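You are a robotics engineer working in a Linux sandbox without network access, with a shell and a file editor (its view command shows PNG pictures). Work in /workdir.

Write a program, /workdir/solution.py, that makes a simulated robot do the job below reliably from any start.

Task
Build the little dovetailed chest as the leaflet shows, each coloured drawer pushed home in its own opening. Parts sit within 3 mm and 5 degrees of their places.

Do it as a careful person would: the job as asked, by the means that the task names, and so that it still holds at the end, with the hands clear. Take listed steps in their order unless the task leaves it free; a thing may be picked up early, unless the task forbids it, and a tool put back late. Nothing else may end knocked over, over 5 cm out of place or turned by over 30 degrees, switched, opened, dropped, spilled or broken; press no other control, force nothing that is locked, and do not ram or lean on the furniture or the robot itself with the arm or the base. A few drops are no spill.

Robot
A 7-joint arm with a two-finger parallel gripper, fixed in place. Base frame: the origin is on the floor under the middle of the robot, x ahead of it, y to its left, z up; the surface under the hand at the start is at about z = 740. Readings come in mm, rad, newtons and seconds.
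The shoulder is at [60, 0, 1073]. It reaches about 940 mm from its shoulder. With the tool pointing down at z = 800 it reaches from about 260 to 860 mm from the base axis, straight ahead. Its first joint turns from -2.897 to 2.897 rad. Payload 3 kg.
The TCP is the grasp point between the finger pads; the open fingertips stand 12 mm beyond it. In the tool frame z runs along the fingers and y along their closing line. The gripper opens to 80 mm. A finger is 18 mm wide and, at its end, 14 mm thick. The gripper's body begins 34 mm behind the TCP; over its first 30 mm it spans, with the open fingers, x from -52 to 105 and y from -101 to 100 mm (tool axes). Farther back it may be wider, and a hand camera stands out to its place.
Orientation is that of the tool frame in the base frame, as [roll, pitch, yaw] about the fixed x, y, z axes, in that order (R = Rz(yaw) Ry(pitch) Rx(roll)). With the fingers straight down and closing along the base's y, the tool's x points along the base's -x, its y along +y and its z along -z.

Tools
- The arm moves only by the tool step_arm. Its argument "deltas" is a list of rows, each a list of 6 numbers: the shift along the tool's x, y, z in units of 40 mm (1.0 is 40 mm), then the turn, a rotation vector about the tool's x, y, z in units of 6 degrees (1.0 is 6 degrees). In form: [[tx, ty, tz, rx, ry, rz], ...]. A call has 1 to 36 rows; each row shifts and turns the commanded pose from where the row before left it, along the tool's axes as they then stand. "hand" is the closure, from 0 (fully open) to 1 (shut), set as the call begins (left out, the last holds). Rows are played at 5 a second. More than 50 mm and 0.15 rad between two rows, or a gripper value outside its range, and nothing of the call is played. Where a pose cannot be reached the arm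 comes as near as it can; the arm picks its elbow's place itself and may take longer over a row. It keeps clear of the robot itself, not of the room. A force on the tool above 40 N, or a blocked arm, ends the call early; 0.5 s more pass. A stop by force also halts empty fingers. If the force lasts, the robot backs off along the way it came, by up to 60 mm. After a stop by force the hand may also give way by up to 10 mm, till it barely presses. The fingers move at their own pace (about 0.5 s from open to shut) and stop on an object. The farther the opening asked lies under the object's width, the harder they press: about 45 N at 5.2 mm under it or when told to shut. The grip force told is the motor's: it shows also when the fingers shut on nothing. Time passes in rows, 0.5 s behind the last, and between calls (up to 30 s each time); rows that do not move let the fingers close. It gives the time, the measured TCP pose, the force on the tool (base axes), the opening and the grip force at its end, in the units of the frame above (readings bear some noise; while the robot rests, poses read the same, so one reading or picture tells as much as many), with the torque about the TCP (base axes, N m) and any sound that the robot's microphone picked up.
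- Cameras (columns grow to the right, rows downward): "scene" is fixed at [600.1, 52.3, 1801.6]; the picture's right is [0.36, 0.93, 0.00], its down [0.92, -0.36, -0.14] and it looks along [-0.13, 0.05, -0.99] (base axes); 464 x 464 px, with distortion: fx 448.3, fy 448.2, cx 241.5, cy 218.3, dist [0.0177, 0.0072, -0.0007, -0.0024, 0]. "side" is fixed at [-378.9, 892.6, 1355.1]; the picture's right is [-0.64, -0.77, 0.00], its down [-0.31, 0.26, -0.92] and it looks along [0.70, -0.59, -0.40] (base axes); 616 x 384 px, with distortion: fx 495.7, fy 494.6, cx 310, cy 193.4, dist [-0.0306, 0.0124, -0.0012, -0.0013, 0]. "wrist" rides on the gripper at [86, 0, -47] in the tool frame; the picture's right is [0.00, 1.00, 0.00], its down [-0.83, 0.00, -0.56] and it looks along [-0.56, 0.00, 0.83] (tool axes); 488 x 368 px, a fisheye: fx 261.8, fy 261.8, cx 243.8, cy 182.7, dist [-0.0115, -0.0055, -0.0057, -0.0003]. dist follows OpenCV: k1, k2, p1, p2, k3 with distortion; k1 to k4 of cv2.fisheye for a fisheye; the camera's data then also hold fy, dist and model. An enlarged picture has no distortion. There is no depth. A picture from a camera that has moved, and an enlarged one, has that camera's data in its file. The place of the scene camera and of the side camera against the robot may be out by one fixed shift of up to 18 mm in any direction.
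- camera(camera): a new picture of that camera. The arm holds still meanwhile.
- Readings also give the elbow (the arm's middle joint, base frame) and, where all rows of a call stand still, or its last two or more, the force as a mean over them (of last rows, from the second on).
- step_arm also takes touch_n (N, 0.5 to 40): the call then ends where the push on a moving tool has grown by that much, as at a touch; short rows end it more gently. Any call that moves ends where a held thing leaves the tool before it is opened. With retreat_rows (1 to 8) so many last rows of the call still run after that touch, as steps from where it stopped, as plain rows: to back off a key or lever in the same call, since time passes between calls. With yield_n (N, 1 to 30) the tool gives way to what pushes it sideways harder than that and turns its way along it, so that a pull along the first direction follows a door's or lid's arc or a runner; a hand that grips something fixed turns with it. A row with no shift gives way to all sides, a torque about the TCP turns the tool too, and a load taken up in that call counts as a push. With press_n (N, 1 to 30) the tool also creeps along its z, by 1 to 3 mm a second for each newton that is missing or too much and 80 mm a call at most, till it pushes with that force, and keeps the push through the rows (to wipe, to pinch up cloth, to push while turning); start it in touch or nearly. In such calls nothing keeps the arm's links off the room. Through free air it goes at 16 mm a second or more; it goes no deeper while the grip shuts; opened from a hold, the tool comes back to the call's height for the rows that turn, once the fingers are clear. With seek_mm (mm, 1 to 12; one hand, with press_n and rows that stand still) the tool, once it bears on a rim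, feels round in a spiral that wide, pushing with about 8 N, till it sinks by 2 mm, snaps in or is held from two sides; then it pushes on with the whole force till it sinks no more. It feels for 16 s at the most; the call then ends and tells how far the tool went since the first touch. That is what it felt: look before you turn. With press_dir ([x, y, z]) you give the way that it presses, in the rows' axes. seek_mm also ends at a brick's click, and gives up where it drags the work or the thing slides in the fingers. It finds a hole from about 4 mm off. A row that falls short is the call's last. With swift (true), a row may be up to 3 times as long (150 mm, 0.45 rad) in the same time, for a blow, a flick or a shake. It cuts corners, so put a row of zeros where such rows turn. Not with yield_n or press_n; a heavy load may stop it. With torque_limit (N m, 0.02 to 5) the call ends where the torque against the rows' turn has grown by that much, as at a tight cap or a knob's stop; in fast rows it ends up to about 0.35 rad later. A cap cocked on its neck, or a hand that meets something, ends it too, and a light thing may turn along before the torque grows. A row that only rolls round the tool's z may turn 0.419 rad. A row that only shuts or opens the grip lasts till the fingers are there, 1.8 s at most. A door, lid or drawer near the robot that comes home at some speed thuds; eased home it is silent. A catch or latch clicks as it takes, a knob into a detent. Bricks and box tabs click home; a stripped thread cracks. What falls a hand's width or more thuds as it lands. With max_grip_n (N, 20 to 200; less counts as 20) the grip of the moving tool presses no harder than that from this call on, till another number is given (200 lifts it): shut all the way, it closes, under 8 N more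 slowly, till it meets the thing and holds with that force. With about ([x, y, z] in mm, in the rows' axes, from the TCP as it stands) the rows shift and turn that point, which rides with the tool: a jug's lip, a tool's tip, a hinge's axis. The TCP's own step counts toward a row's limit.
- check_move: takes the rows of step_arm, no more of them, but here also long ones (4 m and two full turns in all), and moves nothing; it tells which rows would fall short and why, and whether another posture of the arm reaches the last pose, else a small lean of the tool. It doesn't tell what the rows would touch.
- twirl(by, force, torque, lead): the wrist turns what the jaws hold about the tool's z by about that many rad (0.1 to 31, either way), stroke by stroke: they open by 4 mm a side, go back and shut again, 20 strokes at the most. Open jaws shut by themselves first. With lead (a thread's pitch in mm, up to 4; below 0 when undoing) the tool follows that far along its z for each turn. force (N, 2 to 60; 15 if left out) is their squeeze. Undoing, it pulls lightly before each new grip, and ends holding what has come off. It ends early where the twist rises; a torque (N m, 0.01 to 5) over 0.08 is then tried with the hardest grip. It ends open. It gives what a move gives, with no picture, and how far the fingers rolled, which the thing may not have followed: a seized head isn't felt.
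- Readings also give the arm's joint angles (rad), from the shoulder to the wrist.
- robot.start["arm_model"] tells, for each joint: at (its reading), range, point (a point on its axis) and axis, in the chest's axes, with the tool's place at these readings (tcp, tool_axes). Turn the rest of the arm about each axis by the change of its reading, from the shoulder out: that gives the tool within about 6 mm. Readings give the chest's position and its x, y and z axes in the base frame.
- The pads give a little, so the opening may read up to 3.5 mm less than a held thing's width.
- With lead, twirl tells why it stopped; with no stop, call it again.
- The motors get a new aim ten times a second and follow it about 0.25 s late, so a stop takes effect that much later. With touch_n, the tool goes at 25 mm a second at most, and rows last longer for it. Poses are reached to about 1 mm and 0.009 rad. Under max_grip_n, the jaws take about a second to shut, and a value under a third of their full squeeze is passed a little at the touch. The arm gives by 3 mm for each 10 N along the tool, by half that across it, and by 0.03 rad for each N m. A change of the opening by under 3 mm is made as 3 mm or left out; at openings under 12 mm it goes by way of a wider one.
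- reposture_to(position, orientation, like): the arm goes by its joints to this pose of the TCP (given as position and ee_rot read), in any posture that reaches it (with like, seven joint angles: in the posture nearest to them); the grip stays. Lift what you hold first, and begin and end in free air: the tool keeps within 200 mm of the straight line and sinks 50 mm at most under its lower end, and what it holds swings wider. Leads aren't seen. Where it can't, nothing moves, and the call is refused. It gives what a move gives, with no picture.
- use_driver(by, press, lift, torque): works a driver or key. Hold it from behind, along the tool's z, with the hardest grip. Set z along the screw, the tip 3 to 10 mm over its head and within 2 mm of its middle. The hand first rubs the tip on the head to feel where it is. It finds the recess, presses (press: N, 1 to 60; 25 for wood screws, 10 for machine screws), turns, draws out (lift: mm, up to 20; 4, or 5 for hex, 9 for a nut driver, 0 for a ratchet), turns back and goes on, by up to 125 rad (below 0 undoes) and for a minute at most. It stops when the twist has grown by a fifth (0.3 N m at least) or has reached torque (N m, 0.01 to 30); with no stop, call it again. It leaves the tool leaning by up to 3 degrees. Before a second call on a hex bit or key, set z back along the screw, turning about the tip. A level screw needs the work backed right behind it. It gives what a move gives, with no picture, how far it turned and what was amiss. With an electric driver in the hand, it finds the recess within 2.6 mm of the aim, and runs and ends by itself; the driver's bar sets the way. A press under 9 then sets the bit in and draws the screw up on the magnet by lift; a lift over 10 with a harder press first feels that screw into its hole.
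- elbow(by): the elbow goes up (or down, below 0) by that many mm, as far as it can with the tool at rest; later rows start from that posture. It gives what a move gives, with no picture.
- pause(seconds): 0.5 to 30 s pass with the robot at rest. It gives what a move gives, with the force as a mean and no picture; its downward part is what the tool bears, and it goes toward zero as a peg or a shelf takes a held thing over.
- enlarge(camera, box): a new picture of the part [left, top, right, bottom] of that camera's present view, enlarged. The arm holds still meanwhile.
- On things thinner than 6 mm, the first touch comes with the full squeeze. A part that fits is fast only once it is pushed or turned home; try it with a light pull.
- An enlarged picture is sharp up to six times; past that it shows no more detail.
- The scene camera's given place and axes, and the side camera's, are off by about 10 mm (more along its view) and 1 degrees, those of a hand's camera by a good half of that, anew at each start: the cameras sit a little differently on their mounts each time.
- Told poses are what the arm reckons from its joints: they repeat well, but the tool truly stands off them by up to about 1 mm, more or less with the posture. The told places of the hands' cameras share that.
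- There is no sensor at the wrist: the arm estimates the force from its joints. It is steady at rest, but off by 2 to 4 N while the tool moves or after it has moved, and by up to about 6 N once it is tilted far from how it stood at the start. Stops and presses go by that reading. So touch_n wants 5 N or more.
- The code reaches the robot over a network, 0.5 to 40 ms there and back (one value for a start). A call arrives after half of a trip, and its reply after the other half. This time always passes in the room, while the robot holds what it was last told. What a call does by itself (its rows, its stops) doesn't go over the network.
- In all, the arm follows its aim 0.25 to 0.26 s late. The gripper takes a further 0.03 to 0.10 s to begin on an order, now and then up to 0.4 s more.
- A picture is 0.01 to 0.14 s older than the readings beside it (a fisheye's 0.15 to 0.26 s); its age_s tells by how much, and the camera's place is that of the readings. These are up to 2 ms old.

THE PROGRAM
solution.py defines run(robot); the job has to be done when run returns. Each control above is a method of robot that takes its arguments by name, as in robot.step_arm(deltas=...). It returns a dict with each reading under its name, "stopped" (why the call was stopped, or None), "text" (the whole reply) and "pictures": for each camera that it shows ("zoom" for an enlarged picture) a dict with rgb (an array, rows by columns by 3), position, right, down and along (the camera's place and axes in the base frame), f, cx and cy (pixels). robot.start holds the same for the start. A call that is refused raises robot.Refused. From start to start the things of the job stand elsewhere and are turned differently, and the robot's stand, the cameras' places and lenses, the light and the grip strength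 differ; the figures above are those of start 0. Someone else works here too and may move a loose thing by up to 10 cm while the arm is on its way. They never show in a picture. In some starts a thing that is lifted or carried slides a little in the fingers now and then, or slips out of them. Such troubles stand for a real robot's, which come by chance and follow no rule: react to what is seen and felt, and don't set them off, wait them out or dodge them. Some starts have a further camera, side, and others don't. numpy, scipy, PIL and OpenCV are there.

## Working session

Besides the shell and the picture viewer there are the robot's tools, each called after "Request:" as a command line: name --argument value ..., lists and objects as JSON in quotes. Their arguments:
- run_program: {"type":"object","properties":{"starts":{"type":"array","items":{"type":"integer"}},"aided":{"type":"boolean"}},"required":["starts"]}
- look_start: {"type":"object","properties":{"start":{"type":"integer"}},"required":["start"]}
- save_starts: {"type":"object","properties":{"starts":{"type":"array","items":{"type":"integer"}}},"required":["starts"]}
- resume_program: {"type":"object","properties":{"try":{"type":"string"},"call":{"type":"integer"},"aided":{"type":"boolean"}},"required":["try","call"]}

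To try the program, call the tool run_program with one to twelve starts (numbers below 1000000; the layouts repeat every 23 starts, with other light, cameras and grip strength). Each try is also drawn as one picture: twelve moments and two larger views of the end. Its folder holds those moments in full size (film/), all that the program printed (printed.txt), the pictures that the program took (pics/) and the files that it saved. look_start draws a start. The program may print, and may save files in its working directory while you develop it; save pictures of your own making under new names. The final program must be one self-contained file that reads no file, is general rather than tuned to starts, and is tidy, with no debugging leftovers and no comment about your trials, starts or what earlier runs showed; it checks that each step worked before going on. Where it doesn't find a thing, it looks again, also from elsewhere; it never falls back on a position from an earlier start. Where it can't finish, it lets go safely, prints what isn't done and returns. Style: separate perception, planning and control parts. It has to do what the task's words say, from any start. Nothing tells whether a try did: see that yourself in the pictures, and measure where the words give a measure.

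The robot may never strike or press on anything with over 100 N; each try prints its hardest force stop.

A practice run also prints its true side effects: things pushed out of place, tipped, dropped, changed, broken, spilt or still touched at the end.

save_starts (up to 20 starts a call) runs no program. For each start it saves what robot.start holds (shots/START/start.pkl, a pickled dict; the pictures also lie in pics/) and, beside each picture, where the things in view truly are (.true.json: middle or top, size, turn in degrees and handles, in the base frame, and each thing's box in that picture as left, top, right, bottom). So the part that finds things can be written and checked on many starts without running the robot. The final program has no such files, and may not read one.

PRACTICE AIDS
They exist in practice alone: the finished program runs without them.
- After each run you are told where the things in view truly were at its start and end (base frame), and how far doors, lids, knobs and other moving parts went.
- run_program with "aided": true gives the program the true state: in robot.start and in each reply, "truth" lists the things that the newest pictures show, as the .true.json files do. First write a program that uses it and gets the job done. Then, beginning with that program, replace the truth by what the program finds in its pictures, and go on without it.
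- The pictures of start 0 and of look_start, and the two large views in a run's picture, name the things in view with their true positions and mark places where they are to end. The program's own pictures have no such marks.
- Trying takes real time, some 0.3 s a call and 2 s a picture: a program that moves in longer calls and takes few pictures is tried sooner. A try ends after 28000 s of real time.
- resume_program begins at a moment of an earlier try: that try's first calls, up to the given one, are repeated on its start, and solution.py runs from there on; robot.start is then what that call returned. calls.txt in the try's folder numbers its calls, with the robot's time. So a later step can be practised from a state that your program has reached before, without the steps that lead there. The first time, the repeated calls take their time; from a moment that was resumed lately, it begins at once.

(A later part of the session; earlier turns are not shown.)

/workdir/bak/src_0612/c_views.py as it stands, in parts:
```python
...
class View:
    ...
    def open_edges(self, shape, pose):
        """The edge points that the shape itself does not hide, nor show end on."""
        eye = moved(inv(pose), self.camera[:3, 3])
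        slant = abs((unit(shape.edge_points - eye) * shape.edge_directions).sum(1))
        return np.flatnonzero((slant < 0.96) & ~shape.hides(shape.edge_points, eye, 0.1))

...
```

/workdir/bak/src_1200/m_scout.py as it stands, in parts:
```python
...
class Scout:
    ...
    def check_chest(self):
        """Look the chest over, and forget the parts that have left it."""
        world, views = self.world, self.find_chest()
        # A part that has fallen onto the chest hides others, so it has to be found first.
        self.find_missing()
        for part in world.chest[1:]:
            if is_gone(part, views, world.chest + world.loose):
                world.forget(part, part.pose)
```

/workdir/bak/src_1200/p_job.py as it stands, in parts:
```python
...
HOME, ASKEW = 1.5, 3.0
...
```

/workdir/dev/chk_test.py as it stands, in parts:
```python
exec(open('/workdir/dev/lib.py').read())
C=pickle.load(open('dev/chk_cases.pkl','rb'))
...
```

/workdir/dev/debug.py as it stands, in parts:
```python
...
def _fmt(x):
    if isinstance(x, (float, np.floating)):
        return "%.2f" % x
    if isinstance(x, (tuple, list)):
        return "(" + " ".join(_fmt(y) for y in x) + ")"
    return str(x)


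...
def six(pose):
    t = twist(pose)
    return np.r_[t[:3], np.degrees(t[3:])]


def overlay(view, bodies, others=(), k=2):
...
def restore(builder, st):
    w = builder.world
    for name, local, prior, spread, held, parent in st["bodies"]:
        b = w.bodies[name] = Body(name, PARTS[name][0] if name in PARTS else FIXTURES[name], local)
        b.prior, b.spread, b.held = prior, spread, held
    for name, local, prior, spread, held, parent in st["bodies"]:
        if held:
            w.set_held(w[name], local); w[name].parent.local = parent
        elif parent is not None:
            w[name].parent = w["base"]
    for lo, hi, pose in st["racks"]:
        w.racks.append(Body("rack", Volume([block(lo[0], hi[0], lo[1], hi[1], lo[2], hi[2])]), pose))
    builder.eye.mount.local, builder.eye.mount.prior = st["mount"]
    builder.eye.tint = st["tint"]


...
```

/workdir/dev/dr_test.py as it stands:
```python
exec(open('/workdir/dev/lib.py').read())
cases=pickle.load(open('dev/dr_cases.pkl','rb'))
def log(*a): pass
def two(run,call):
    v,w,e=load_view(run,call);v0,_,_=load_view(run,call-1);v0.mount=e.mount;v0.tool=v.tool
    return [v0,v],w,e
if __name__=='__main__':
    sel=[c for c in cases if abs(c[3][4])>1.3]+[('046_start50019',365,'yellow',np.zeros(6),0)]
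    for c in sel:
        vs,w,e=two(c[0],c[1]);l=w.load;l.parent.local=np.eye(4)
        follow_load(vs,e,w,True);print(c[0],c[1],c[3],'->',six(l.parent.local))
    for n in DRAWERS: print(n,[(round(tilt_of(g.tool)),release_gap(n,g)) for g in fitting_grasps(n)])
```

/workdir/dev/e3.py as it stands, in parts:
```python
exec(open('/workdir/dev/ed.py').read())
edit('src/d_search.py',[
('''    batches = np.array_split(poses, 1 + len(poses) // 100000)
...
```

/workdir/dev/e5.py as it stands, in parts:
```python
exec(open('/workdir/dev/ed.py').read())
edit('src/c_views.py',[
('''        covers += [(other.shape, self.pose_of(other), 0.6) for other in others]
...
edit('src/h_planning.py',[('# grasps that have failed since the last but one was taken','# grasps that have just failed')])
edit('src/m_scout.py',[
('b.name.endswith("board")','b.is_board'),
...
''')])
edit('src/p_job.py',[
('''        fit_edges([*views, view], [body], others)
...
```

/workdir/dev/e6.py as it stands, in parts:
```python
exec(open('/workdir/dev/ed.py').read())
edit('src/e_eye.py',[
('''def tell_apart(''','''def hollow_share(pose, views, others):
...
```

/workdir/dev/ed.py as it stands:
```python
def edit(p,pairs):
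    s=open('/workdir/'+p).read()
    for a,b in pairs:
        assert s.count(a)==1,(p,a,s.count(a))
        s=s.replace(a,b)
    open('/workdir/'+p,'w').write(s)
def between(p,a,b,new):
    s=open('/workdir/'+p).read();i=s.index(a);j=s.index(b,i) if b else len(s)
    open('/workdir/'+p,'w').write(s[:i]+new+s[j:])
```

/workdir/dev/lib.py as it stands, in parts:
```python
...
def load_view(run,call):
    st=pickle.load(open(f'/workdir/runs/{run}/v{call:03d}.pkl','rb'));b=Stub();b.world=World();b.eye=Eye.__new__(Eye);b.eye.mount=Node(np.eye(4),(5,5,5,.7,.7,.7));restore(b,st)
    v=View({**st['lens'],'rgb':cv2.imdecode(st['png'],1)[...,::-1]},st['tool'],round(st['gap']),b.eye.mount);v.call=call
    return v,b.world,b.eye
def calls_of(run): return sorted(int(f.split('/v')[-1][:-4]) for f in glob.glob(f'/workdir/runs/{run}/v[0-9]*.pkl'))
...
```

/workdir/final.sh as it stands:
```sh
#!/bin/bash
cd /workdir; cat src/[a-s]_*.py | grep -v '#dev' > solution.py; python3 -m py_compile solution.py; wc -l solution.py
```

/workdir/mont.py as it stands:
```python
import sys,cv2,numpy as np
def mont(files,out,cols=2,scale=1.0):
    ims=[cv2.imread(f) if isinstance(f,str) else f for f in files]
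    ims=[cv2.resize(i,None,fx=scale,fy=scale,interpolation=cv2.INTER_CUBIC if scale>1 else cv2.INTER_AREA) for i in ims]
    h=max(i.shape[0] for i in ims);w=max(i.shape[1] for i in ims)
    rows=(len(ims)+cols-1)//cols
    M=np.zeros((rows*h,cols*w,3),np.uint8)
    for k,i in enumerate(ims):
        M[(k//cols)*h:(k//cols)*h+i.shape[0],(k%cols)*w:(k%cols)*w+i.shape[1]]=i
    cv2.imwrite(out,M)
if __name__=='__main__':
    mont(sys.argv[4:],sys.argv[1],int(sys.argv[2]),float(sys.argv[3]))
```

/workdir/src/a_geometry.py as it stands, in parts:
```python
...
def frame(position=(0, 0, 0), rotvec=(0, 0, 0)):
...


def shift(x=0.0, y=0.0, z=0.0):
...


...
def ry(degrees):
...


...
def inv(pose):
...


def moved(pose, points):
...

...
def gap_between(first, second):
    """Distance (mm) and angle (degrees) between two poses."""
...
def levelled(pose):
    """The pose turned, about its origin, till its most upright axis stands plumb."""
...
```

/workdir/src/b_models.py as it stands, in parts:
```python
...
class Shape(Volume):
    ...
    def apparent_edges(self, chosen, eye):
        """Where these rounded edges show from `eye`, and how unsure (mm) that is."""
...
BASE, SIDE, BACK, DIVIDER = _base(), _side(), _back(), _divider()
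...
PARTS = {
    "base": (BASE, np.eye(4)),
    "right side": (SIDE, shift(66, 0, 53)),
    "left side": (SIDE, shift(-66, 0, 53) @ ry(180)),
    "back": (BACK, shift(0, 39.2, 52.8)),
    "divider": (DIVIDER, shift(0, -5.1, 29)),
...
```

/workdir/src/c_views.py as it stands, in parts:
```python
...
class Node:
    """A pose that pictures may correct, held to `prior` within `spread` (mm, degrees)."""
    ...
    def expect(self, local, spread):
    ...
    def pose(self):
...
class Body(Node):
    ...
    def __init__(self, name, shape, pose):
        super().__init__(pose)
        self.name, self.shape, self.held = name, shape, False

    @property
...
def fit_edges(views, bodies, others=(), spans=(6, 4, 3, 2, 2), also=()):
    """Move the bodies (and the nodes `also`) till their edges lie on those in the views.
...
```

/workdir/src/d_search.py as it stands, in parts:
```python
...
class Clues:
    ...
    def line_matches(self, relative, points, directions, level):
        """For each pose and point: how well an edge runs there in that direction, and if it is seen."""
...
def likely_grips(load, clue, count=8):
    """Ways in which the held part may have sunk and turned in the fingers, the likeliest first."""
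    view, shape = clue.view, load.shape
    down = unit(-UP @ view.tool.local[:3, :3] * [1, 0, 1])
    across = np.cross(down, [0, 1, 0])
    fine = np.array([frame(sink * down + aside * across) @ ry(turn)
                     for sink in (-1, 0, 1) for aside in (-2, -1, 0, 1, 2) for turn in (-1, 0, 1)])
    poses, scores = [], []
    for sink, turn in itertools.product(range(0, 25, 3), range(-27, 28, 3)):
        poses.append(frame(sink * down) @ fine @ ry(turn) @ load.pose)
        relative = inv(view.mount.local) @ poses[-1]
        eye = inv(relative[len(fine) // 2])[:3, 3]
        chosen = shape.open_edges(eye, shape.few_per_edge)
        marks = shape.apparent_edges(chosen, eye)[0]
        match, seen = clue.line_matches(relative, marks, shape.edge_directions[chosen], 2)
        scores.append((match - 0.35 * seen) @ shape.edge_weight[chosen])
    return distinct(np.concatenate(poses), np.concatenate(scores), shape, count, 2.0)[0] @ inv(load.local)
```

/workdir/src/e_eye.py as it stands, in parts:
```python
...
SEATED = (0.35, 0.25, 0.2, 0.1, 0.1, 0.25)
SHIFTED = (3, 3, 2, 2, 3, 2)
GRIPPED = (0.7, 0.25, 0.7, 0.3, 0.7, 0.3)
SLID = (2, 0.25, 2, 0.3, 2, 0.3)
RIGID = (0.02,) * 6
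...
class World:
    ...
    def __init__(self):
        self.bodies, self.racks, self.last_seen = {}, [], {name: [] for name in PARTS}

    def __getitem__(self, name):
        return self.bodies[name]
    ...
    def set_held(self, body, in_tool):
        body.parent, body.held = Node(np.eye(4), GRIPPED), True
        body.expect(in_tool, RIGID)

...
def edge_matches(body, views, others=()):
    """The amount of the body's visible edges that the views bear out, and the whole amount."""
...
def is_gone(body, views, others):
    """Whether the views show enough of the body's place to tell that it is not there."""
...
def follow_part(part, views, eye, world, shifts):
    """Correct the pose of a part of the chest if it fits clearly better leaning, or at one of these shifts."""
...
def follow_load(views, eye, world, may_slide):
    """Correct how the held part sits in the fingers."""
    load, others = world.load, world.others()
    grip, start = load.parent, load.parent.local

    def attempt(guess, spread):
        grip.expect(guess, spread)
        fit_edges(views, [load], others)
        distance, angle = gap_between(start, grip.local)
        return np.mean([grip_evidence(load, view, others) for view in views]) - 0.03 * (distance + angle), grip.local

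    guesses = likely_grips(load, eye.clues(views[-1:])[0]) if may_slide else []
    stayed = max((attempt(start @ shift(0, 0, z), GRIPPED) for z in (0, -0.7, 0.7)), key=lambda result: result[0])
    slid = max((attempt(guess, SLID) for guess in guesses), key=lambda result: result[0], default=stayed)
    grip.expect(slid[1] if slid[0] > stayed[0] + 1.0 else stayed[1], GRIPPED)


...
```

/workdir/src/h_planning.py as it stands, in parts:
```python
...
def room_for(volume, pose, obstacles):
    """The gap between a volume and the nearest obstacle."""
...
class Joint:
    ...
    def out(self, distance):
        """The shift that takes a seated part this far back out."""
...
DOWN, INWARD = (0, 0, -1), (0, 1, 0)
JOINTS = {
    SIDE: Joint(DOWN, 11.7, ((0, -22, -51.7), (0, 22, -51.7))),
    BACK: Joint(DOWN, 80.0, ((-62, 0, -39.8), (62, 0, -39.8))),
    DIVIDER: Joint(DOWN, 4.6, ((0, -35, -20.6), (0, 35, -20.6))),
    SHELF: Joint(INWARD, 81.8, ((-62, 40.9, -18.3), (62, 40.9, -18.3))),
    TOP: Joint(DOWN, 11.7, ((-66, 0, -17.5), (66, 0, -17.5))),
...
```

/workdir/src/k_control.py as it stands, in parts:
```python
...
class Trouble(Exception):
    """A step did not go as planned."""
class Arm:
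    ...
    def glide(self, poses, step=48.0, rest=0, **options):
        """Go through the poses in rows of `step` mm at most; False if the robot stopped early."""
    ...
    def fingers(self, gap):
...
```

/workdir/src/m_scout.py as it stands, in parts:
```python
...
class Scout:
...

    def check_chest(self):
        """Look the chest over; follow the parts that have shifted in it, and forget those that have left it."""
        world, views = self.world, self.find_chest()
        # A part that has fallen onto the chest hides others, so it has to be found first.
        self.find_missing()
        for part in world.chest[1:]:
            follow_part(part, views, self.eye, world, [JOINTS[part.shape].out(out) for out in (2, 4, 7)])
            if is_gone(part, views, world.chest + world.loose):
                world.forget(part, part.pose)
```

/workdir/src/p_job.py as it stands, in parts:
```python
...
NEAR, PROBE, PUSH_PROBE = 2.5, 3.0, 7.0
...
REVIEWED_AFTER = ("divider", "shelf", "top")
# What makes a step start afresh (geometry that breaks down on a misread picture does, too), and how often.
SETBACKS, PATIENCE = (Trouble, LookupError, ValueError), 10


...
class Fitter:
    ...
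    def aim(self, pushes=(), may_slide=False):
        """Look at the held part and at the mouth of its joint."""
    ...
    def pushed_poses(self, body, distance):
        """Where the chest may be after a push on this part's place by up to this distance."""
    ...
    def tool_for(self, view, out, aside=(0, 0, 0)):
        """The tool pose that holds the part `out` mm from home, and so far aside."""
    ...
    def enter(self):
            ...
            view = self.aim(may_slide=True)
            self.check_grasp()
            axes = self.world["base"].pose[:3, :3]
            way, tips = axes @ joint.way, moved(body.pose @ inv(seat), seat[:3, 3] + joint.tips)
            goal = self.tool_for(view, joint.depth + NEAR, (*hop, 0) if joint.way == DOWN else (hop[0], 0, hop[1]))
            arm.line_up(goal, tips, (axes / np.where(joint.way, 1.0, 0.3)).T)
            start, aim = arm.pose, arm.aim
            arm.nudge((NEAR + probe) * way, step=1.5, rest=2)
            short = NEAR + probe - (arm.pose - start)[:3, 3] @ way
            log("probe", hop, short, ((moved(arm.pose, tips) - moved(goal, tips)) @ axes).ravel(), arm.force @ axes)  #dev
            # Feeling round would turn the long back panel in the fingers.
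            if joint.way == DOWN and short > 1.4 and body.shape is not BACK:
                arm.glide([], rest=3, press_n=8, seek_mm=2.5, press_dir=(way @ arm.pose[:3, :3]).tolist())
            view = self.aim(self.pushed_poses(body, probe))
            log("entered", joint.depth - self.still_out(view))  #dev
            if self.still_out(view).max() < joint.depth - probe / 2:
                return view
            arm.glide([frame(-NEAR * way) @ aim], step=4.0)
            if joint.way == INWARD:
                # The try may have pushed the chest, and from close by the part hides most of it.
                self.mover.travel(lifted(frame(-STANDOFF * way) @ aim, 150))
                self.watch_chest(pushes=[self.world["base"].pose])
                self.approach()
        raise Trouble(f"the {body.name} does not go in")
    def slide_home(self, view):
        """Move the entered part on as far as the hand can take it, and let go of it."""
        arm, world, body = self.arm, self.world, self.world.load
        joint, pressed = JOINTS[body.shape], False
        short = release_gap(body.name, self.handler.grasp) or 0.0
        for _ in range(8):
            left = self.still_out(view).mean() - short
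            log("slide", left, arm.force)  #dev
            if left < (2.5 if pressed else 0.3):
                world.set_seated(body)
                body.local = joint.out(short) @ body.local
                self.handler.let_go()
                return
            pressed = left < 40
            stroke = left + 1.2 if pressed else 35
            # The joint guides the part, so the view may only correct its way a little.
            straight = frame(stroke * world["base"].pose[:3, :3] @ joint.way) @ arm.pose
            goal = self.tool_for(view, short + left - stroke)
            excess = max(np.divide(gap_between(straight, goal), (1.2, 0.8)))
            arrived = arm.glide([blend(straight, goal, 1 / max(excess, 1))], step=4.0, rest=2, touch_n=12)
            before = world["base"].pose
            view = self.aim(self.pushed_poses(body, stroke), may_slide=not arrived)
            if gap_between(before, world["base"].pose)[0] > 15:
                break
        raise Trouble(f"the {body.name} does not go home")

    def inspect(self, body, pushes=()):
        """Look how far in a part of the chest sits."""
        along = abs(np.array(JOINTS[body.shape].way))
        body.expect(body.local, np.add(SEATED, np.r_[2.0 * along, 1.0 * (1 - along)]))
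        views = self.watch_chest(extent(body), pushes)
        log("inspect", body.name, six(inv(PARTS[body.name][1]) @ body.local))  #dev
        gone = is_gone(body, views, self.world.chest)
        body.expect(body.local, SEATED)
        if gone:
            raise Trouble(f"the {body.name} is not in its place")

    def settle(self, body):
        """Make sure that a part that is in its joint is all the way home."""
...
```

View /workdir/v/a.png

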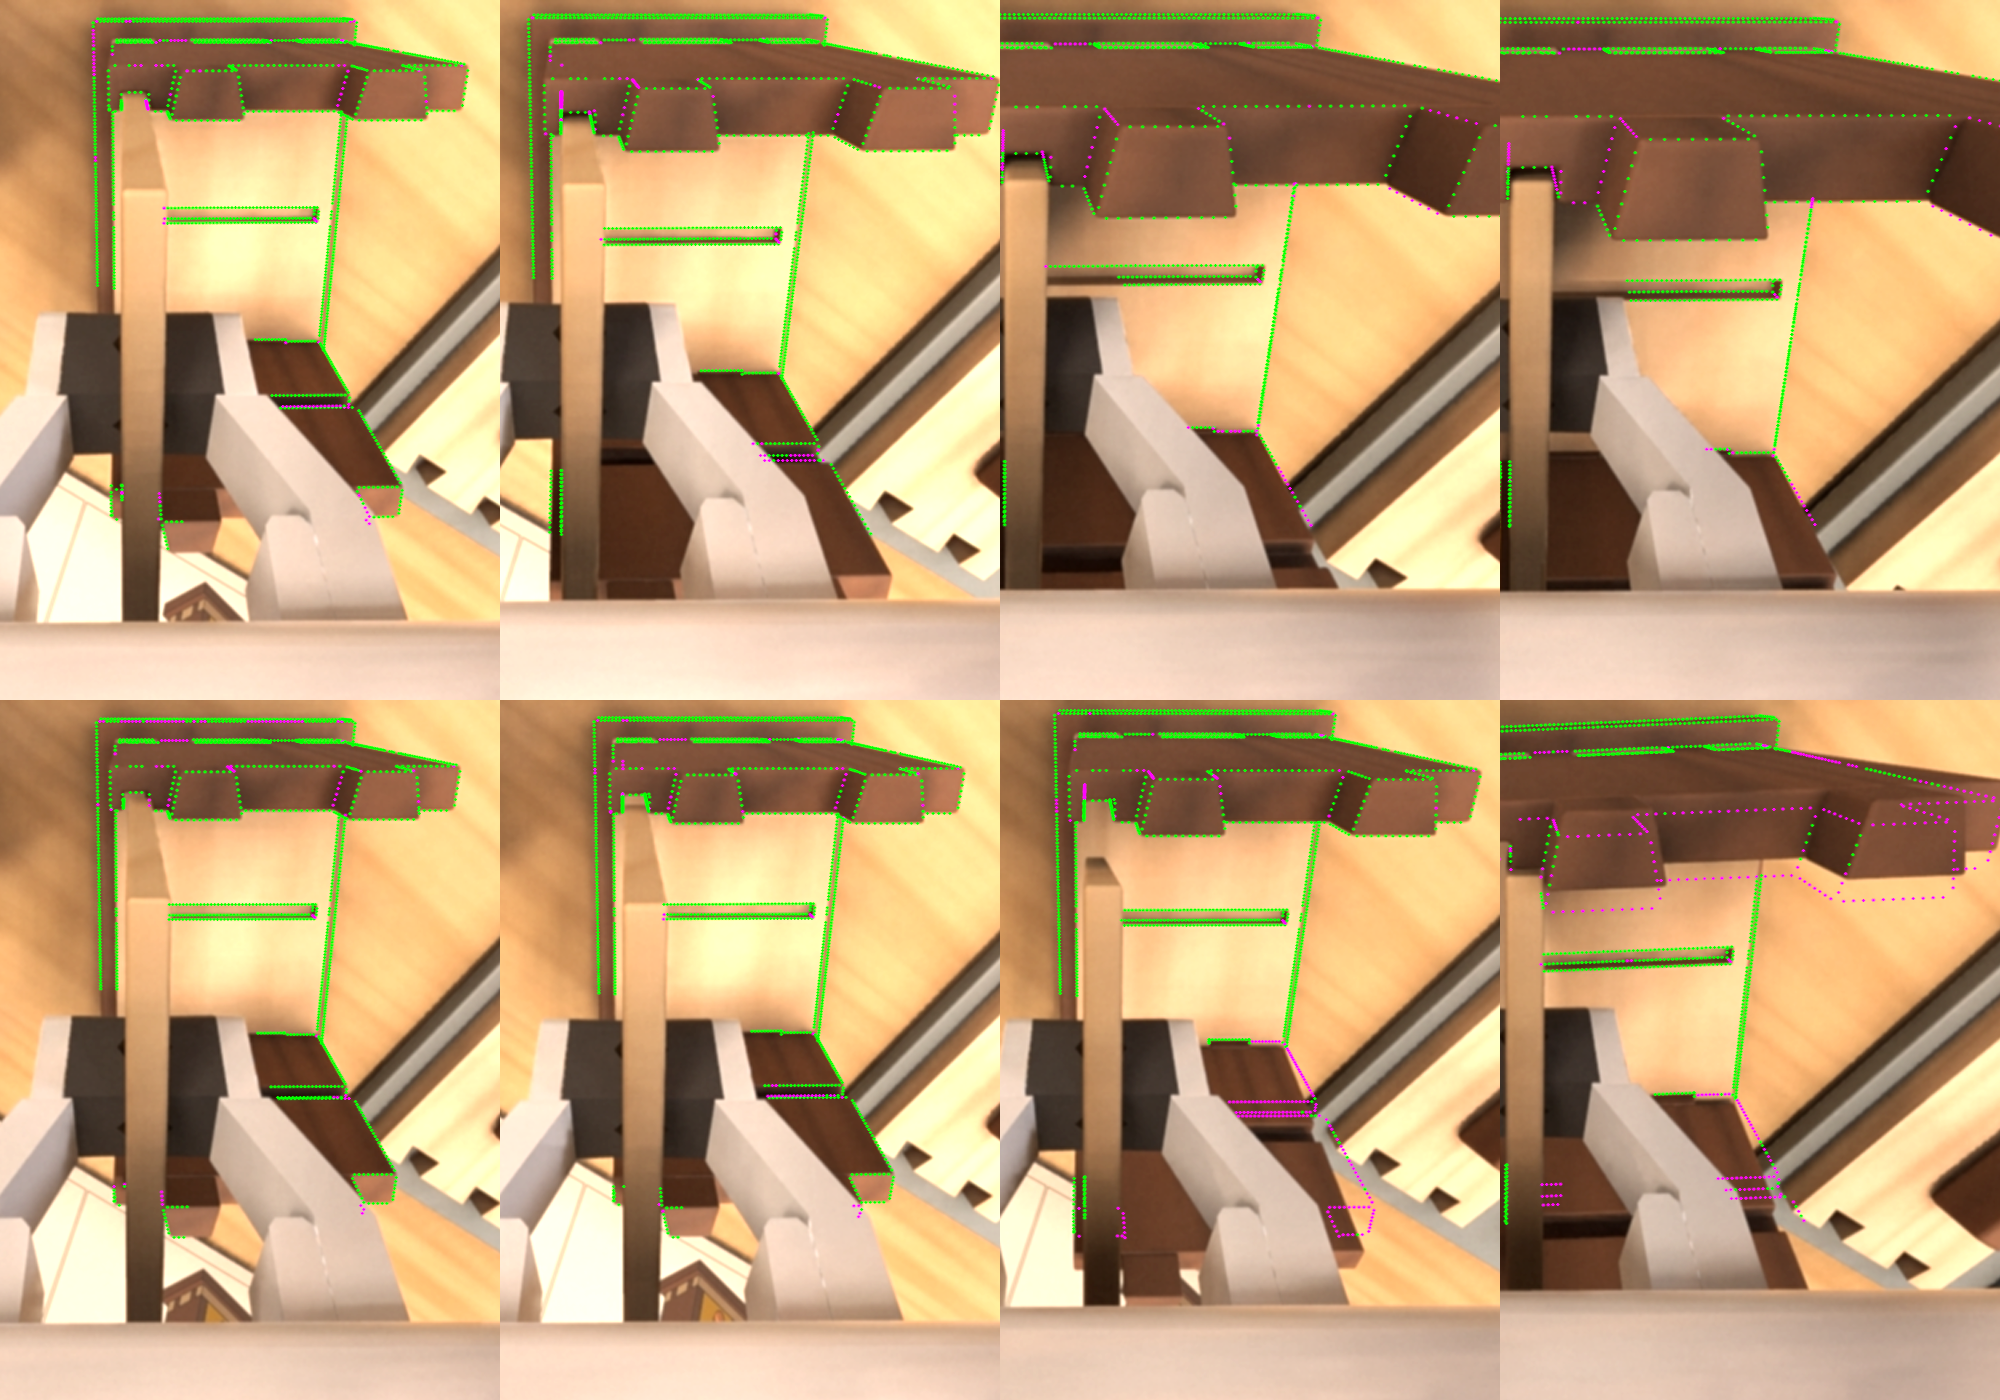

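```bash
cd /workdir && cat > /tmp/e.py <<'EOF'
exec(open('/workdir/dev/ed.py').read())
edit('src/e_eye.py',[('''GRIPPED = (0.7, 0.25, 0.7, 0.3, 0.7, 0.3)
''','''GRIPPED = (0.45, 0.25, 0.35, 0.3, 0.2, 0.3)
PRESSED = (0.7, 0.25, 0.7, 0.3, 0.7, 0.3)
'''),('''    """Correct how the held part sits in the fingers."""
    load, others = world.load, world.others()
    grip, start = load.parent, load.parent.local

    def attempt(guess, spread):
        grip.expect(guess, spread)
        fit_edges(views, [load], others)
        distance, angle = gap_between(start, grip.local)
''','''    """Correct how the held part sits in the fingers.

    Every view shows it alike, so each is fitted from the same prior, lest one error should add up.
    """
    load, others = world.load, world.others()
    grip, start, firmness = load.parent, load.parent.prior, PRESSED if load.pressed else GRIPPED

    def attempt(guess, spread, sunk=0.0):
        grip.expect(guess, spread)
        grip.local = guess @ shift(0, 0, sunk)
        fit_edges(views, [load], others)
        distance, angle = gap_between(start, grip.local)
'''),('''    stayed = max((attempt(start @ shift(0, 0, z), GRIPPED) for z in (0, -0.7, 0.7)), key=lambda result: result[0])
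    slid = max((attempt(guess, SLID) for guess in guesses), key=lambda result: result[0], default=stayed)
    grip.expect(slid[1] if slid[0] > stayed[0] + 1.0 else stayed[1], GRIPPED)
''','''    stayed = max((attempt(start, firmness, sunk) for sunk in (0, -0.7, 0.7)), key=lambda result: result[0])
    slid = max((attempt(guess, SLID) for guess in guesses), key=lambda result: result[0], default=stayed)
    grip.prior, grip.local = (slid[1], slid[1]) if slid[0] > stayed[0] + 1.0 else (start, stayed[1])
'''),('''        body.parent, body.held = Node(np.eye(4), GRIPPED), True
''','''        body.parent, body.held, body.pressed = Node(np.eye(4)), True, False
''')])
edit('src/c_views.py',[('''        self.name, self.shape, self.held = name, shape, False
''','''        self.name, self.shape = name, shape
        self.held = self.pressed = False    # whether it is in the fingers, and has met something there
''')])
edit('src/d_search.py',[('''        poses.append(frame(sink * down) @ fine @ ry(turn) @ load.pose)
        relative = inv(view.mount.local) @ poses[-1]
        eye = inv(relative[len(fine) // 2])[:3, 3]
        chosen = shape.open_edges(eye, shape.few_per_edge)
        marks = shape.apparent_edges(chosen, eye)[0]
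        match, seen = clue.line_matches(relative, marks, shape.edge_directions[chosen], 2)
        scores.append((match - 0.35 * seen) @ shape.edge_weight[chosen])
''','''        batch = frame(sink * down) @ fine @ ry(turn) @ load.pose
        relative = inv(view.mount.local) @ batch
        eye = inv(relative[len(fine) // 2])[:3, 3]
        chosen = shape.open_edges(eye, shape.few_per_edge)
        if len(chosen):
            marks = shape.apparent_edges(chosen, eye)[0]
            match, seen = clue.line_matches(relative, marks, shape.edge_directions[chosen], 2)
            poses.append(batch)
            scores.append((match - 0.35 * seen) @ shape.edge_weight[chosen])
''')])
EOF
python3 /tmp/e.py; cat > dev/back_seq.py <<'EOF'
__name__='x'
exec(open('/workdir/dev/dr_test.py').read())
import re
S=pickle.load(open('dev/creep.pkl','rb'));A=[];B=[]
for x in S[sys.argv[1]][int(sys.argv[2])::2]:
    run=x[0];L=open(f'runs/{run}/log.txt').read().splitlines();old=[];new=[]
    for l in L:
        if not l.startswith('['): continue
        c=int(l[1:].split()[0])
        if c<x[1]: continue
        if 'inspect' in l or 'STOPPED' in l or 'TROUBLE' in l: break
        if ' watch ' in l:
            g=np.array(re.findall(r'\[([^\]]*)\]',l)[-1].split(),float)
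            if len(g)!=6: break
            vs,w,e=two(run,c);follow_load(vs,e,w,False);old.append(g);new.append(six(w.load.parent.local))
    old,new=np.array(old),np.array(new)
    if abs(old).max()<4:
        A+=list(old);B+=list(new)
        if max(abs(old[:,4]).max(),abs(new[:,4]).max())>.8: print(run,'old',old[:,4],'new',new[:,4],'z',new[:,2],flush=True)
print('old',np.std(A,0),'new',np.std(B,0),np.abs(B).max(0))
EOF
(python3 dev/back_seq.py back 0 > /tmp/sr0.txt 2>&1 & python3 dev/back_seq.py back 1 > /tmp/sr1.txt 2>&1; wait); cat /tmp/sr0.txt /tmp/sr1.txt
```

```text
041_start38 old [-0.08 -0.08 -0.16 -0.21 -0.68 -0.91] new [-0.06 -0.05 -0.1  -0.09 -0.17 -0.17] z [ 0.07  0.06  0.07  0.06  0.02 -0.01]
042_start105 old [-0.32 -0.63 -0.79 -0.46 -0.64 -0.88] new [-0.18 -0.22 -0.29 -0.14 -0.18 -0.22] z [0.1  0.09 0.09 0.11 0.08 0.08]
042_start107 old [-0.22  0.01  0.22  0.17  0.21  0.87] new [-0.13 -0.01  0.08  0.05  0.05  0.17] z [-0.05 -0.02 -0.05 -0.05 -0.06 -0.1 ]
043_start109 old [-0.06 -0.12  0.08  0.03 -0.59 -1.6 ] new [-0.04 -0.08 -0.16  0.   -0.4  -0.45] z [ 0.   -0.1  -0.14  0.11  0.14  0.01]
046_start50019 old [-0.22 -0.26 -0.03 -0.02  0.12 -0.37 -0.45 -1.04] new [-0.14 -0.13  0.01 -0.01  0.04 -0.11 -0.12 -0.2 ] z [ 0.01  0.04 -0.02  0.   -0.04 -0.08 -0.04 -0.11]
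046_start50021 old [ 0.09  0.15 -0.64 -0.75 -0.77 -0.71 -1.44 -1.79] new [ 0.03 -0.1  -0.53 -0.55 -0.52 -0.17 -0.57 -0.78] z [-0.18 -0.06 -0.35 -0.17  0.05  0.12  0.03  0.1 ]
048_start50019 old [-0.18 -0.24 -0.23 -0.54 -0.72 -1.31] new [-0.07 -0.14 -0.1  -0.2  -0.21 -0.37] z [ 0.03 -0.01 -0.02 -0.02 -0.03 -0.05]
048_start60002 old [-0.31 -0.37 -0.33 -0.03 -0.61 -1.03] new [-0.18 -0.22 -0.13  0.05 -0.2  -0.28] z [0.07 0.06 0.08 0.1  0.03 0.01]
048_start60004 old [-0.29 -0.63 -0.45 -0.59 -1.69] new [-0.05 -0.08 -0.06 -0.18 -0.31] z [-0.05 -0.06 -0.18 -0.14 -0.12]
old [0.39 0.14 0.53 0.11 0.4  0.08] new [0.2  0.12 0.1  0.1  0.16 0.08] [0.52 0.32 0.35 0.31 0.78 0.24]
041_start34 old [ 0.65  0.63  0.9   0.85 -0.11 -0.48] new [ 0.31  0.23  0.17  0.13 -0.12 -0.1 ] z [-0.01 -0.04  0.12  0.07 -0.03 -0.12]
041_start37 old [-0.48 -0.26 -0.35 -0.75 -1.28 -1.45] new [-0.35 -0.15 -0.18 -0.43 -0.61 -0.3 ] z [ 0.19 -0.03  0.05  0.37  0.6   0.17]
042_start106 old [ 0.05  0.24  0.61  0.66 -0.49 -0.84] new [-0.02  0.08  0.05  0.12 -0.17 -0.12] z [ 0.13  0.14  0.15  0.08 -0.05 -0.1 ]
042_start110 old [ 0.17  0.31  0.37  0.22 -0.62 -0.87] new [ 0.1   0.14  0.21  0.07 -0.22 -0.2 ] z [ 0.09  0.1   0.07  0.06 -0.01 -0.05]
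043_start108 old [ 0.34  0.29  0.45 -0.03 -0.88 -1.32] new [ 0.18  0.13  0.26 -0.02 -0.21 -0.24] z [-0.01 -0.04 -0.05 -0.07 -0.12 -0.12]
043_start112 old [-0.09 -0.07 -0.08 -0.15 -0.53 -0.9 ] new [-0.06 -0.07 -0.05 -0.04 -0.13 -0.08] z [0.05 0.04 0.08 0.07 0.06 0.07]
046_start50012 old [ 0.04 -0.02 -0.1  -0.23 -0.74 -1.08] new [ 0.02 -0.02 -0.07 -0.08 -0.22 -0.31] z [-0.   -0.03 -0.02 -0.03 -0.04 -0.07]
046_start50014 old [0.19 0.23 0.99 1.16 0.63 0.21] new [ 0.1   0.11  0.07  0.08 -0.06 -0.05] z [0.12 0.1  0.09 0.12 0.12 0.09]
046_start50016 old [-0.11 -0.01 -0.07  0.22 -0.1  -0.94] new [-0.01  0.06  0.01  0.05 -0.19 -0.29] z [-0.07 -0.02 -0.07  0.03 -0.07 -0.18]
048_start50014 old [0.26 1.18 1.46 2.15 1.96] new [0.09 0.03 0.13 0.23 0.17] z [0.04 0.04 0.03 0.02 0.01]
048_start60005 old [-0.01 -0.03  0.04 -0.38 -0.69 -0.95] new [ 0.01 -0.01 -0.16 -0.19 -0.25 -0.32] z [-0.06 -0.07 -0.06 -0.09 -0.07 -0.08]
old [0.38 0.14 0.51 0.14 0.51 0.09] new [0.19 0.12 0.13 0.11 0.15 0.08] [0.58 0.3  0.6  0.39 0.61 0.35]
```

```bash
cd /workdir && cat > /tmp/e.py <<'EOF'
exec(open('/workdir/dev/ed.py').read())
edit('src/c_views.py',[('''        self.name, self.shape = name, shape
        self.held = self.pressed = False    # whether it is in the fingers, and has met something there
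''','''        self.name, self.shape, self.held = name, shape, False
''')])
edit('src/e_eye.py',[('''PRESSED = (''','''JOSTLED = ('''),
('''        body.parent, body.held, body.pressed = Node(np.eye(4)), True, False
''','''        self.grip_is_sure = gap_between(levelled(body.pose), body.pose)[1] < 1.0
        body.parent, body.held = Node(np.eye(4)), True
'''),('''PRESSED if load.pressed else GRIPPED''','''GRIPPED if world.grip_is_sure else JOSTLED'''),
('''{name: [] for name in PARTS}
''','''{name: [] for name in PARTS}
        self.grip_is_sure = True    # whether the held part stood squarely, and has met nothing since
''')])
edit('src/p_job.py',[('''            short = NEAR + probe - (arm.pose - start)[:3, 3] @ way
            log("probe", hop, short, ((moved(arm.pose, tips) - moved(goal, tips)) @ axes).ravel(), arm.force @ axes)  #dev
            # Feeling round would turn the long back panel in the fingers.
            if joint.way == DOWN and short > 1.4 and body.shape is not BACK:
                arm.glide([], rest=3, press_n=8, seek_mm=2.5, press_dir=(way @ arm.pose[:3, :3]).tolist())
''','''            short = NEAR + probe - (arm.pose - start)[:3, 3] @ way
            log("probe", hop, short, ((moved(arm.pose, tips) - moved(goal, tips)) @ axes).ravel(), arm.force @ axes)  #dev
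            if short > 1.4:
                self.world.grip_is_sure = False
                # Feeling round would turn the long back panel in the fingers.
                if joint.way == DOWN and body.shape is not BACK:
                    arm.glide([], rest=3, press_n=8, seek_mm=2.5, press_dir=(way @ arm.pose[:3, :3]).tolist())
'''),('''            before = world["base"].pose
            view = self.aim(self.pushed_poses(body, stroke), may_slide=not arrived)
            if gap_between(before, world["base"].pose)[0] > 15:
                break
''','''            world.grip_is_sure &= arrived
            before = world["base"].pose
            view = self.aim(self.pushed_poses(body, stroke), may_slide=not arrived)
            if gap_between(before, world["base"].pose)[0] > 15:
                raise Trouble(f"the {body.name} pushes the chest along")
            if gap_between(self.tool_for(view, 0), arm.pose)[1] > 2 * ASKEW:
                raise Trouble(f"the {body.name} has turned in the fingers")
''')])
EOF
python3 /tmp/e.py; sed -i 's/w.set_held(w\[name\], local); w\[name\].parent.local = parent/w.set_held(w[name], local); w[name].parent.local = parent; w.grip_is_sure = True; w[name].parent.prior = parent if max(gap_between(parent, np.eye(4))) > 3 else np.eye(4)/' dev/debug.py; cat > /tmp/t.py <<'EOF'
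exec(open('/workdir/dev/lib.py').read())
run='048_start50014'
for c in calls_of(run):
    if 196<c<233:
        v,w,e=load_view(run,c);s=w['back'];m,t=edge_matches(s,[v],w.others(s))
        if t>5: print(c,'%.2f %d'%(m/(t+1),t))
v,w,e=load_view(run,205);print(six(w['back'].pose),[(o.name,round(float(room_for(BACK,w['back'].pose,[o])))) for o in w.others(w['back']) if room_for(BACK,w['back'].pose,[o])<40])
EOF
python3 /tmp/t.py; sed -n 192,206p runs/048_start50014/calls.txt | tr '\n' ';'; python3 mont.py v/a.png 2 0.6 runs/048_start50014/o195_setdown.jpg runs/048_start50014/o232_locate_back.jpg
```

```text
203 0.05 82
232 0.06 297
[ 257.82  528.14  781.85    0.71    0.39 -122.2 ] [('carcase board', 39)]
192 360.7 s step_arm;193 362.2 s step_arm;194 365.8 s step_arm;195 365.8 s enlarge;196 367.1 s step_arm;197 368.4 s step_arm;198 369.9 s step_arm;199 370.8 s step_arm;200 371.7 s step_arm;201 373.4 s step_arm;202 377.3 s step_arm;203 377.3 s enlarge;204 380.1 s step_arm;205 380.1 s enlarge;206 386.0 s step_arm;
```

View /workdir/v/a.png

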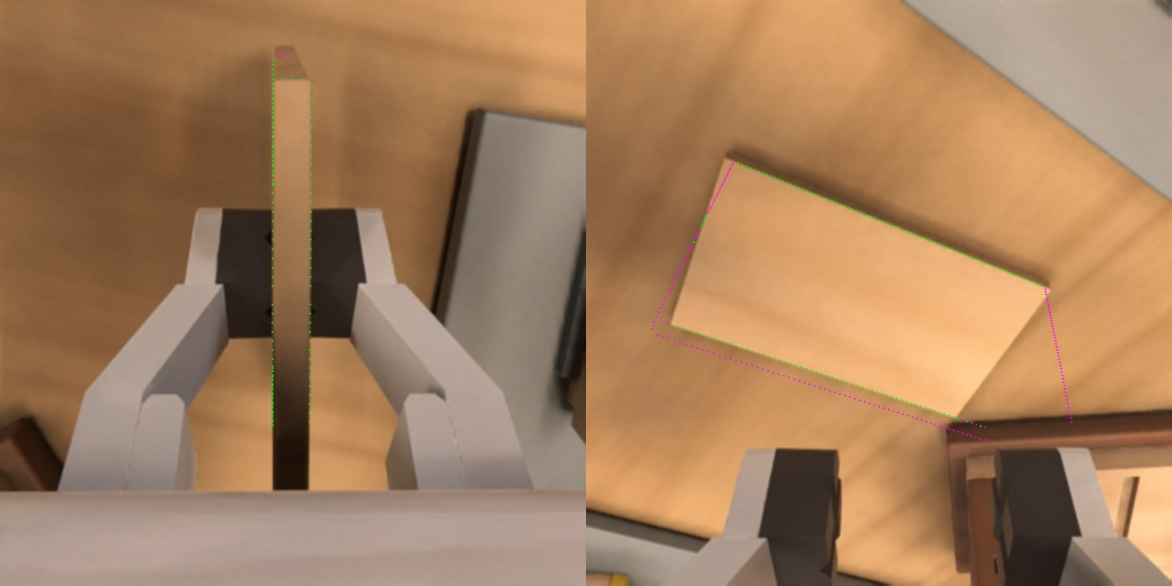

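```bash
cd /workdir && cat > /tmp/e.py <<'EOF'
exec(open('/workdir/dev/ed.py').read())
edit('src/e_eye.py',[('''    grip, start, firmness = load.parent, load.parent.prior, GRIPPED if world.grip_is_sure else JOSTLED
''','''    grip, start = load.parent, load.parent.prior
    firmness, lead = (GRIPPED, 1.0) if world.grip_is_sure else (JOSTLED, 0.3)
'''),('''    grip.prior, grip.local = (slid[1], slid[1]) if slid[0] > stayed[0] + 1.0 else (start, stayed[1])
''','''    log("  grip", stayed[0], slid[0], six(slid[1])) if may_slide and slid[0] > stayed[0] else None  #dev
    grip.prior, grip.local = start, stayed[1]
    if slid[0] > stayed[0] + lead:
        grip.prior = grip.local = slid[1]
        world.grip_is_sure = False
''')])
edit('src/p_job.py',[('''# What makes a step start afresh (geometry that breaks down on a misread picture does, too), and how often.
SETBACKS, PATIENCE = (Trouble, LookupError, ValueError), 10
''','''# What makes a step start afresh; that includes geometry that breaks down on a misread picture.
SETBACKS = (Trouble, LookupError, ValueError, RuntimeError, cv2.error)
# How often a step is begun afresh before the job is given up.
PATIENCE = 10
''')])
EOF
python3 /tmp/e.py; sed -i 's/log("  grip", stayed/log("  slide?", stayed/' src/e_eye.py; cat > /tmp/t.py <<'EOF'
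__name__='x'
exec(open('/workdir/dev/dr_test.py').read())
def log(*a): print(*[_fmt(x) for x in a])
run='048_start50014'
for c in (152,156,160,164,171,195,268):
    if c<190: vs,w,e=two(run,c)
    else: v,w,e=load_view(run,c);vs=[v]
    w.grip_is_sure=c==268;follow_load(vs,e,w,True);print(c,six(w.load.parent.local))
cv2.imwrite('v/a.png',overlay(v,[w.load]+w.chest,k=1.3))
EOF
python3 /tmp/t.py; awk -F'[[ ]' '$2>=372 && $2<=420' runs/048_start15077/log.txt | cut -c1-150 | grep -v "line up"; grep -A3 "^\[256" runs/048_start15077/log.txt | head -5 | cut -c1-150
```

```text
  slide? 4.52 4.81 [ 0.22  0.01  0.67  0.27  1.48 -0.01]
152 [-0.01  0.06  0.12 -0.01  0.31 -0.06]
156 [ 0.03  0.02  0.09  0.12  0.46 -0.05]
160 [ 0.08  0.01  0.03  0.05  0.33 -0.04]
  slide? 1.29 2.93 [ -0.46   0.    -0.26   0.18 -10.42   0.03]
164 [ -0.46   0.    -0.26   0.18 -10.42   0.03]
  slide? 1.92 2.18 [-3.3  -0.01  0.19  0.17 -4.16  0.19]
171 [ -0.55  -0.02  -0.03   0.14 -10.73   0.3 ]
  slide? 2.60 3.19 [ 0.04 -0.04 -0.83  0.36 -9.53  0.21]
195 [ 0.04 -0.04 -0.83  0.36 -9.53  0.21]
  slide? 2.44 2.50 [-0.31  0.02 -0.67 -0.01 -0.03  0.17]
268 [-0.49  0.02 -0.49 -0.   -0.01  0.18]
[374 650s] watch 0.84 0.81 [ 421.11  606.71  752.87 -109.93] [-0.99 -0.07 -0.47  0.01  0.11  0.22]
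[385 661s] probe (0 0) 0.27 [-0.5   9.66  0.21 -0.7   9.52  0.52] [-0.64 -3.21 -0.2 ]
[387 661s] watch 0.71 0.84 [ 421.1   606.76  752.91 -109.88] [-1.02 -0.07 -0.45 -0.03  0.13  0.1 ]
[387 661s] entered [7.16 7.12]
[387 661s] slide 22.86 [-2.8  1.7 -0.2]
[390 667s] watch 0.68 0.86 [ 421.58  606.68  753.18 -109.18] [-0.94 -0.08 -0.53 -0.12  0.    0.07]
[390 667s] slide 0.14 [-0.9 -0.9  0.8]
[394 673s] watch 0.67 0 [ 421.57  606.73  753.11 -109.38] 
[394 673s] inspect yellow [ -0.01 -52.84   0.12  -0.38  -0.03   0.66]
[394 673s]   gone? yellow 0.32 487.15
[394 673s] TROUBLE the yellow is not in its place
[394 673s] checkpoint 9
[402 686s] check chest 0.77 [ 421.24  606.41  752.92   -0.08   -0.11 -109.94]
[402 686s]   gone? top 0.85 1102.90
[402 686s]   follow part yellow 0.58 0.85 [ -0.52 -52.13  -1.     1.66   0.02   0.17]
[402 686s]   gone? yellow 0.85 538.13
[402 686s]   gone? red 0.82 172.79
[402 686s]   gone? right side 0.77 490.28
[402 686s]   gone? left side 0.84 372.69
[402 686s]   gone? shelf 0.80 353.59
[402 686s]   gone? divider 0.72 56.32
[402 686s]   gone? back 0.00 0.00
[406 694s] watch 0.82 0 [ 421.08  606.55  752.95 -109.53] 
[406 694s] inspect yellow [ -0.8  -52.1   -1.04   1.79  -0.    -0.25]
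[406 694s]   gone? yellow 0.89 484.11
[410 710s] pushed [-3.1  0.9  0.9] [ 0.63 -0.32 -0.53 -0.25  0.03  0.13]
[417 723s] watch 0.78 0 [ 420.92  606.65  752.94 -109.61] 
[417 723s] inspect yellow [-0.4   0.01 -0.09  0.12 -0.01 -0.52]
[417 723s]   gone? yellow 0.79 191.14
[417 723s] checkpoint 9
[419 731s] locate blue (0.79) [611.79 256.32 768.1   -0.58  13.83 -68.28]
[256 441s] hover top 0.04 (0.07 0.01)
[256 441s] TROUBLE the top does not look as it did
[256 441s] checkpoint 6
[264 454s] check chest 0.85 [ 420.86  606.42  752.52   -0.1    -0.04 -110.11]
[264 454s]   gone? right side 0.89 568.96
```

View /workdir/v/a.png

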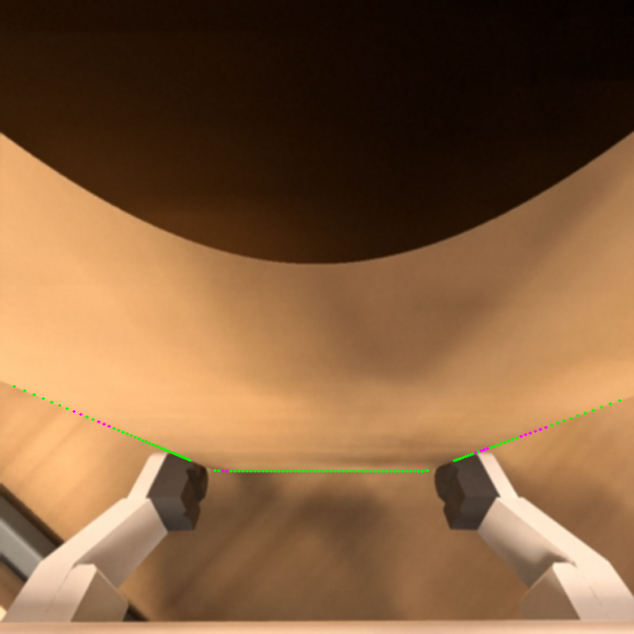

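```bash
cd /workdir && cat > /tmp/e.py <<'EOF'
exec(open('/workdir/dev/ed.py').read())
edit('src/e_eye.py',[('(JOSTLED, 0.3)','(JOSTLED, 0.45)')])
edit('src/m_scout.py',[('''    def check_chest(self):''','''    def sees_in_chest(self, part, views):
        """Whether the part is still in the chest; its pose is corrected if it has shifted there."""
        follow_part(part, views, self.eye, self.world, [JOINTS[part.shape].out(out) for out in (2, 4, 7)])
        return not is_gone(part, views, self.world.chest + self.world.loose)

    def check_chest(self):'''),('''        """Look the chest over; follow the parts that have shifted in it, and forget those that have left it."""''','''        """Look the chest over, and forget the parts that have left it."""'''),
('''            follow_part(part, views, self.eye, world, [JOINTS[part.shape].out(out) for out in (2, 4, 7)])
            if is_gone(part, views, world.chest + world.loose):
''','''            if not self.sees_in_chest(part, views):
''')])
edit('src/p_job.py',[('''        log("inspect", body.name, six(inv(PARTS[body.name][1]) @ body.local))  #dev
        gone = is_gone(body, views, self.world.chest)
        body.expect(body.local, SEATED)
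        if gone:
            raise Trouble(f"the {body.name} is not in its place")
''','''        body.expect(body.local, SEATED)
        if not self.scout.sees_in_chest(body, views):
            raise Trouble(f"the {body.name} is not in its place")
        log("inspect", body.name, six(inv(PARTS[body.name][1]) @ body.local))  #dev
''')])
EOF
python3 /tmp/e.py; ./final.sh; python3 dev/unused.py | tail -3; ./build.sh dev/debug.py; python3 -c "print([(s,s%23) for s in (50014,70001,70024,70003,70004,70005,70006,70007,70008,70009,70010,70011)])"
```

```text
2929 solution.py
unused name TOOL_SPREAD
undefined set()
long []
[(50014, 12), (70001, 12), (70024, 12), (70003, 14), (70004, 15), (70005, 16), (70006, 17), (70007, 18), (70008, 19), (70009, 20), (70010, 21), (70011, 22)]
```

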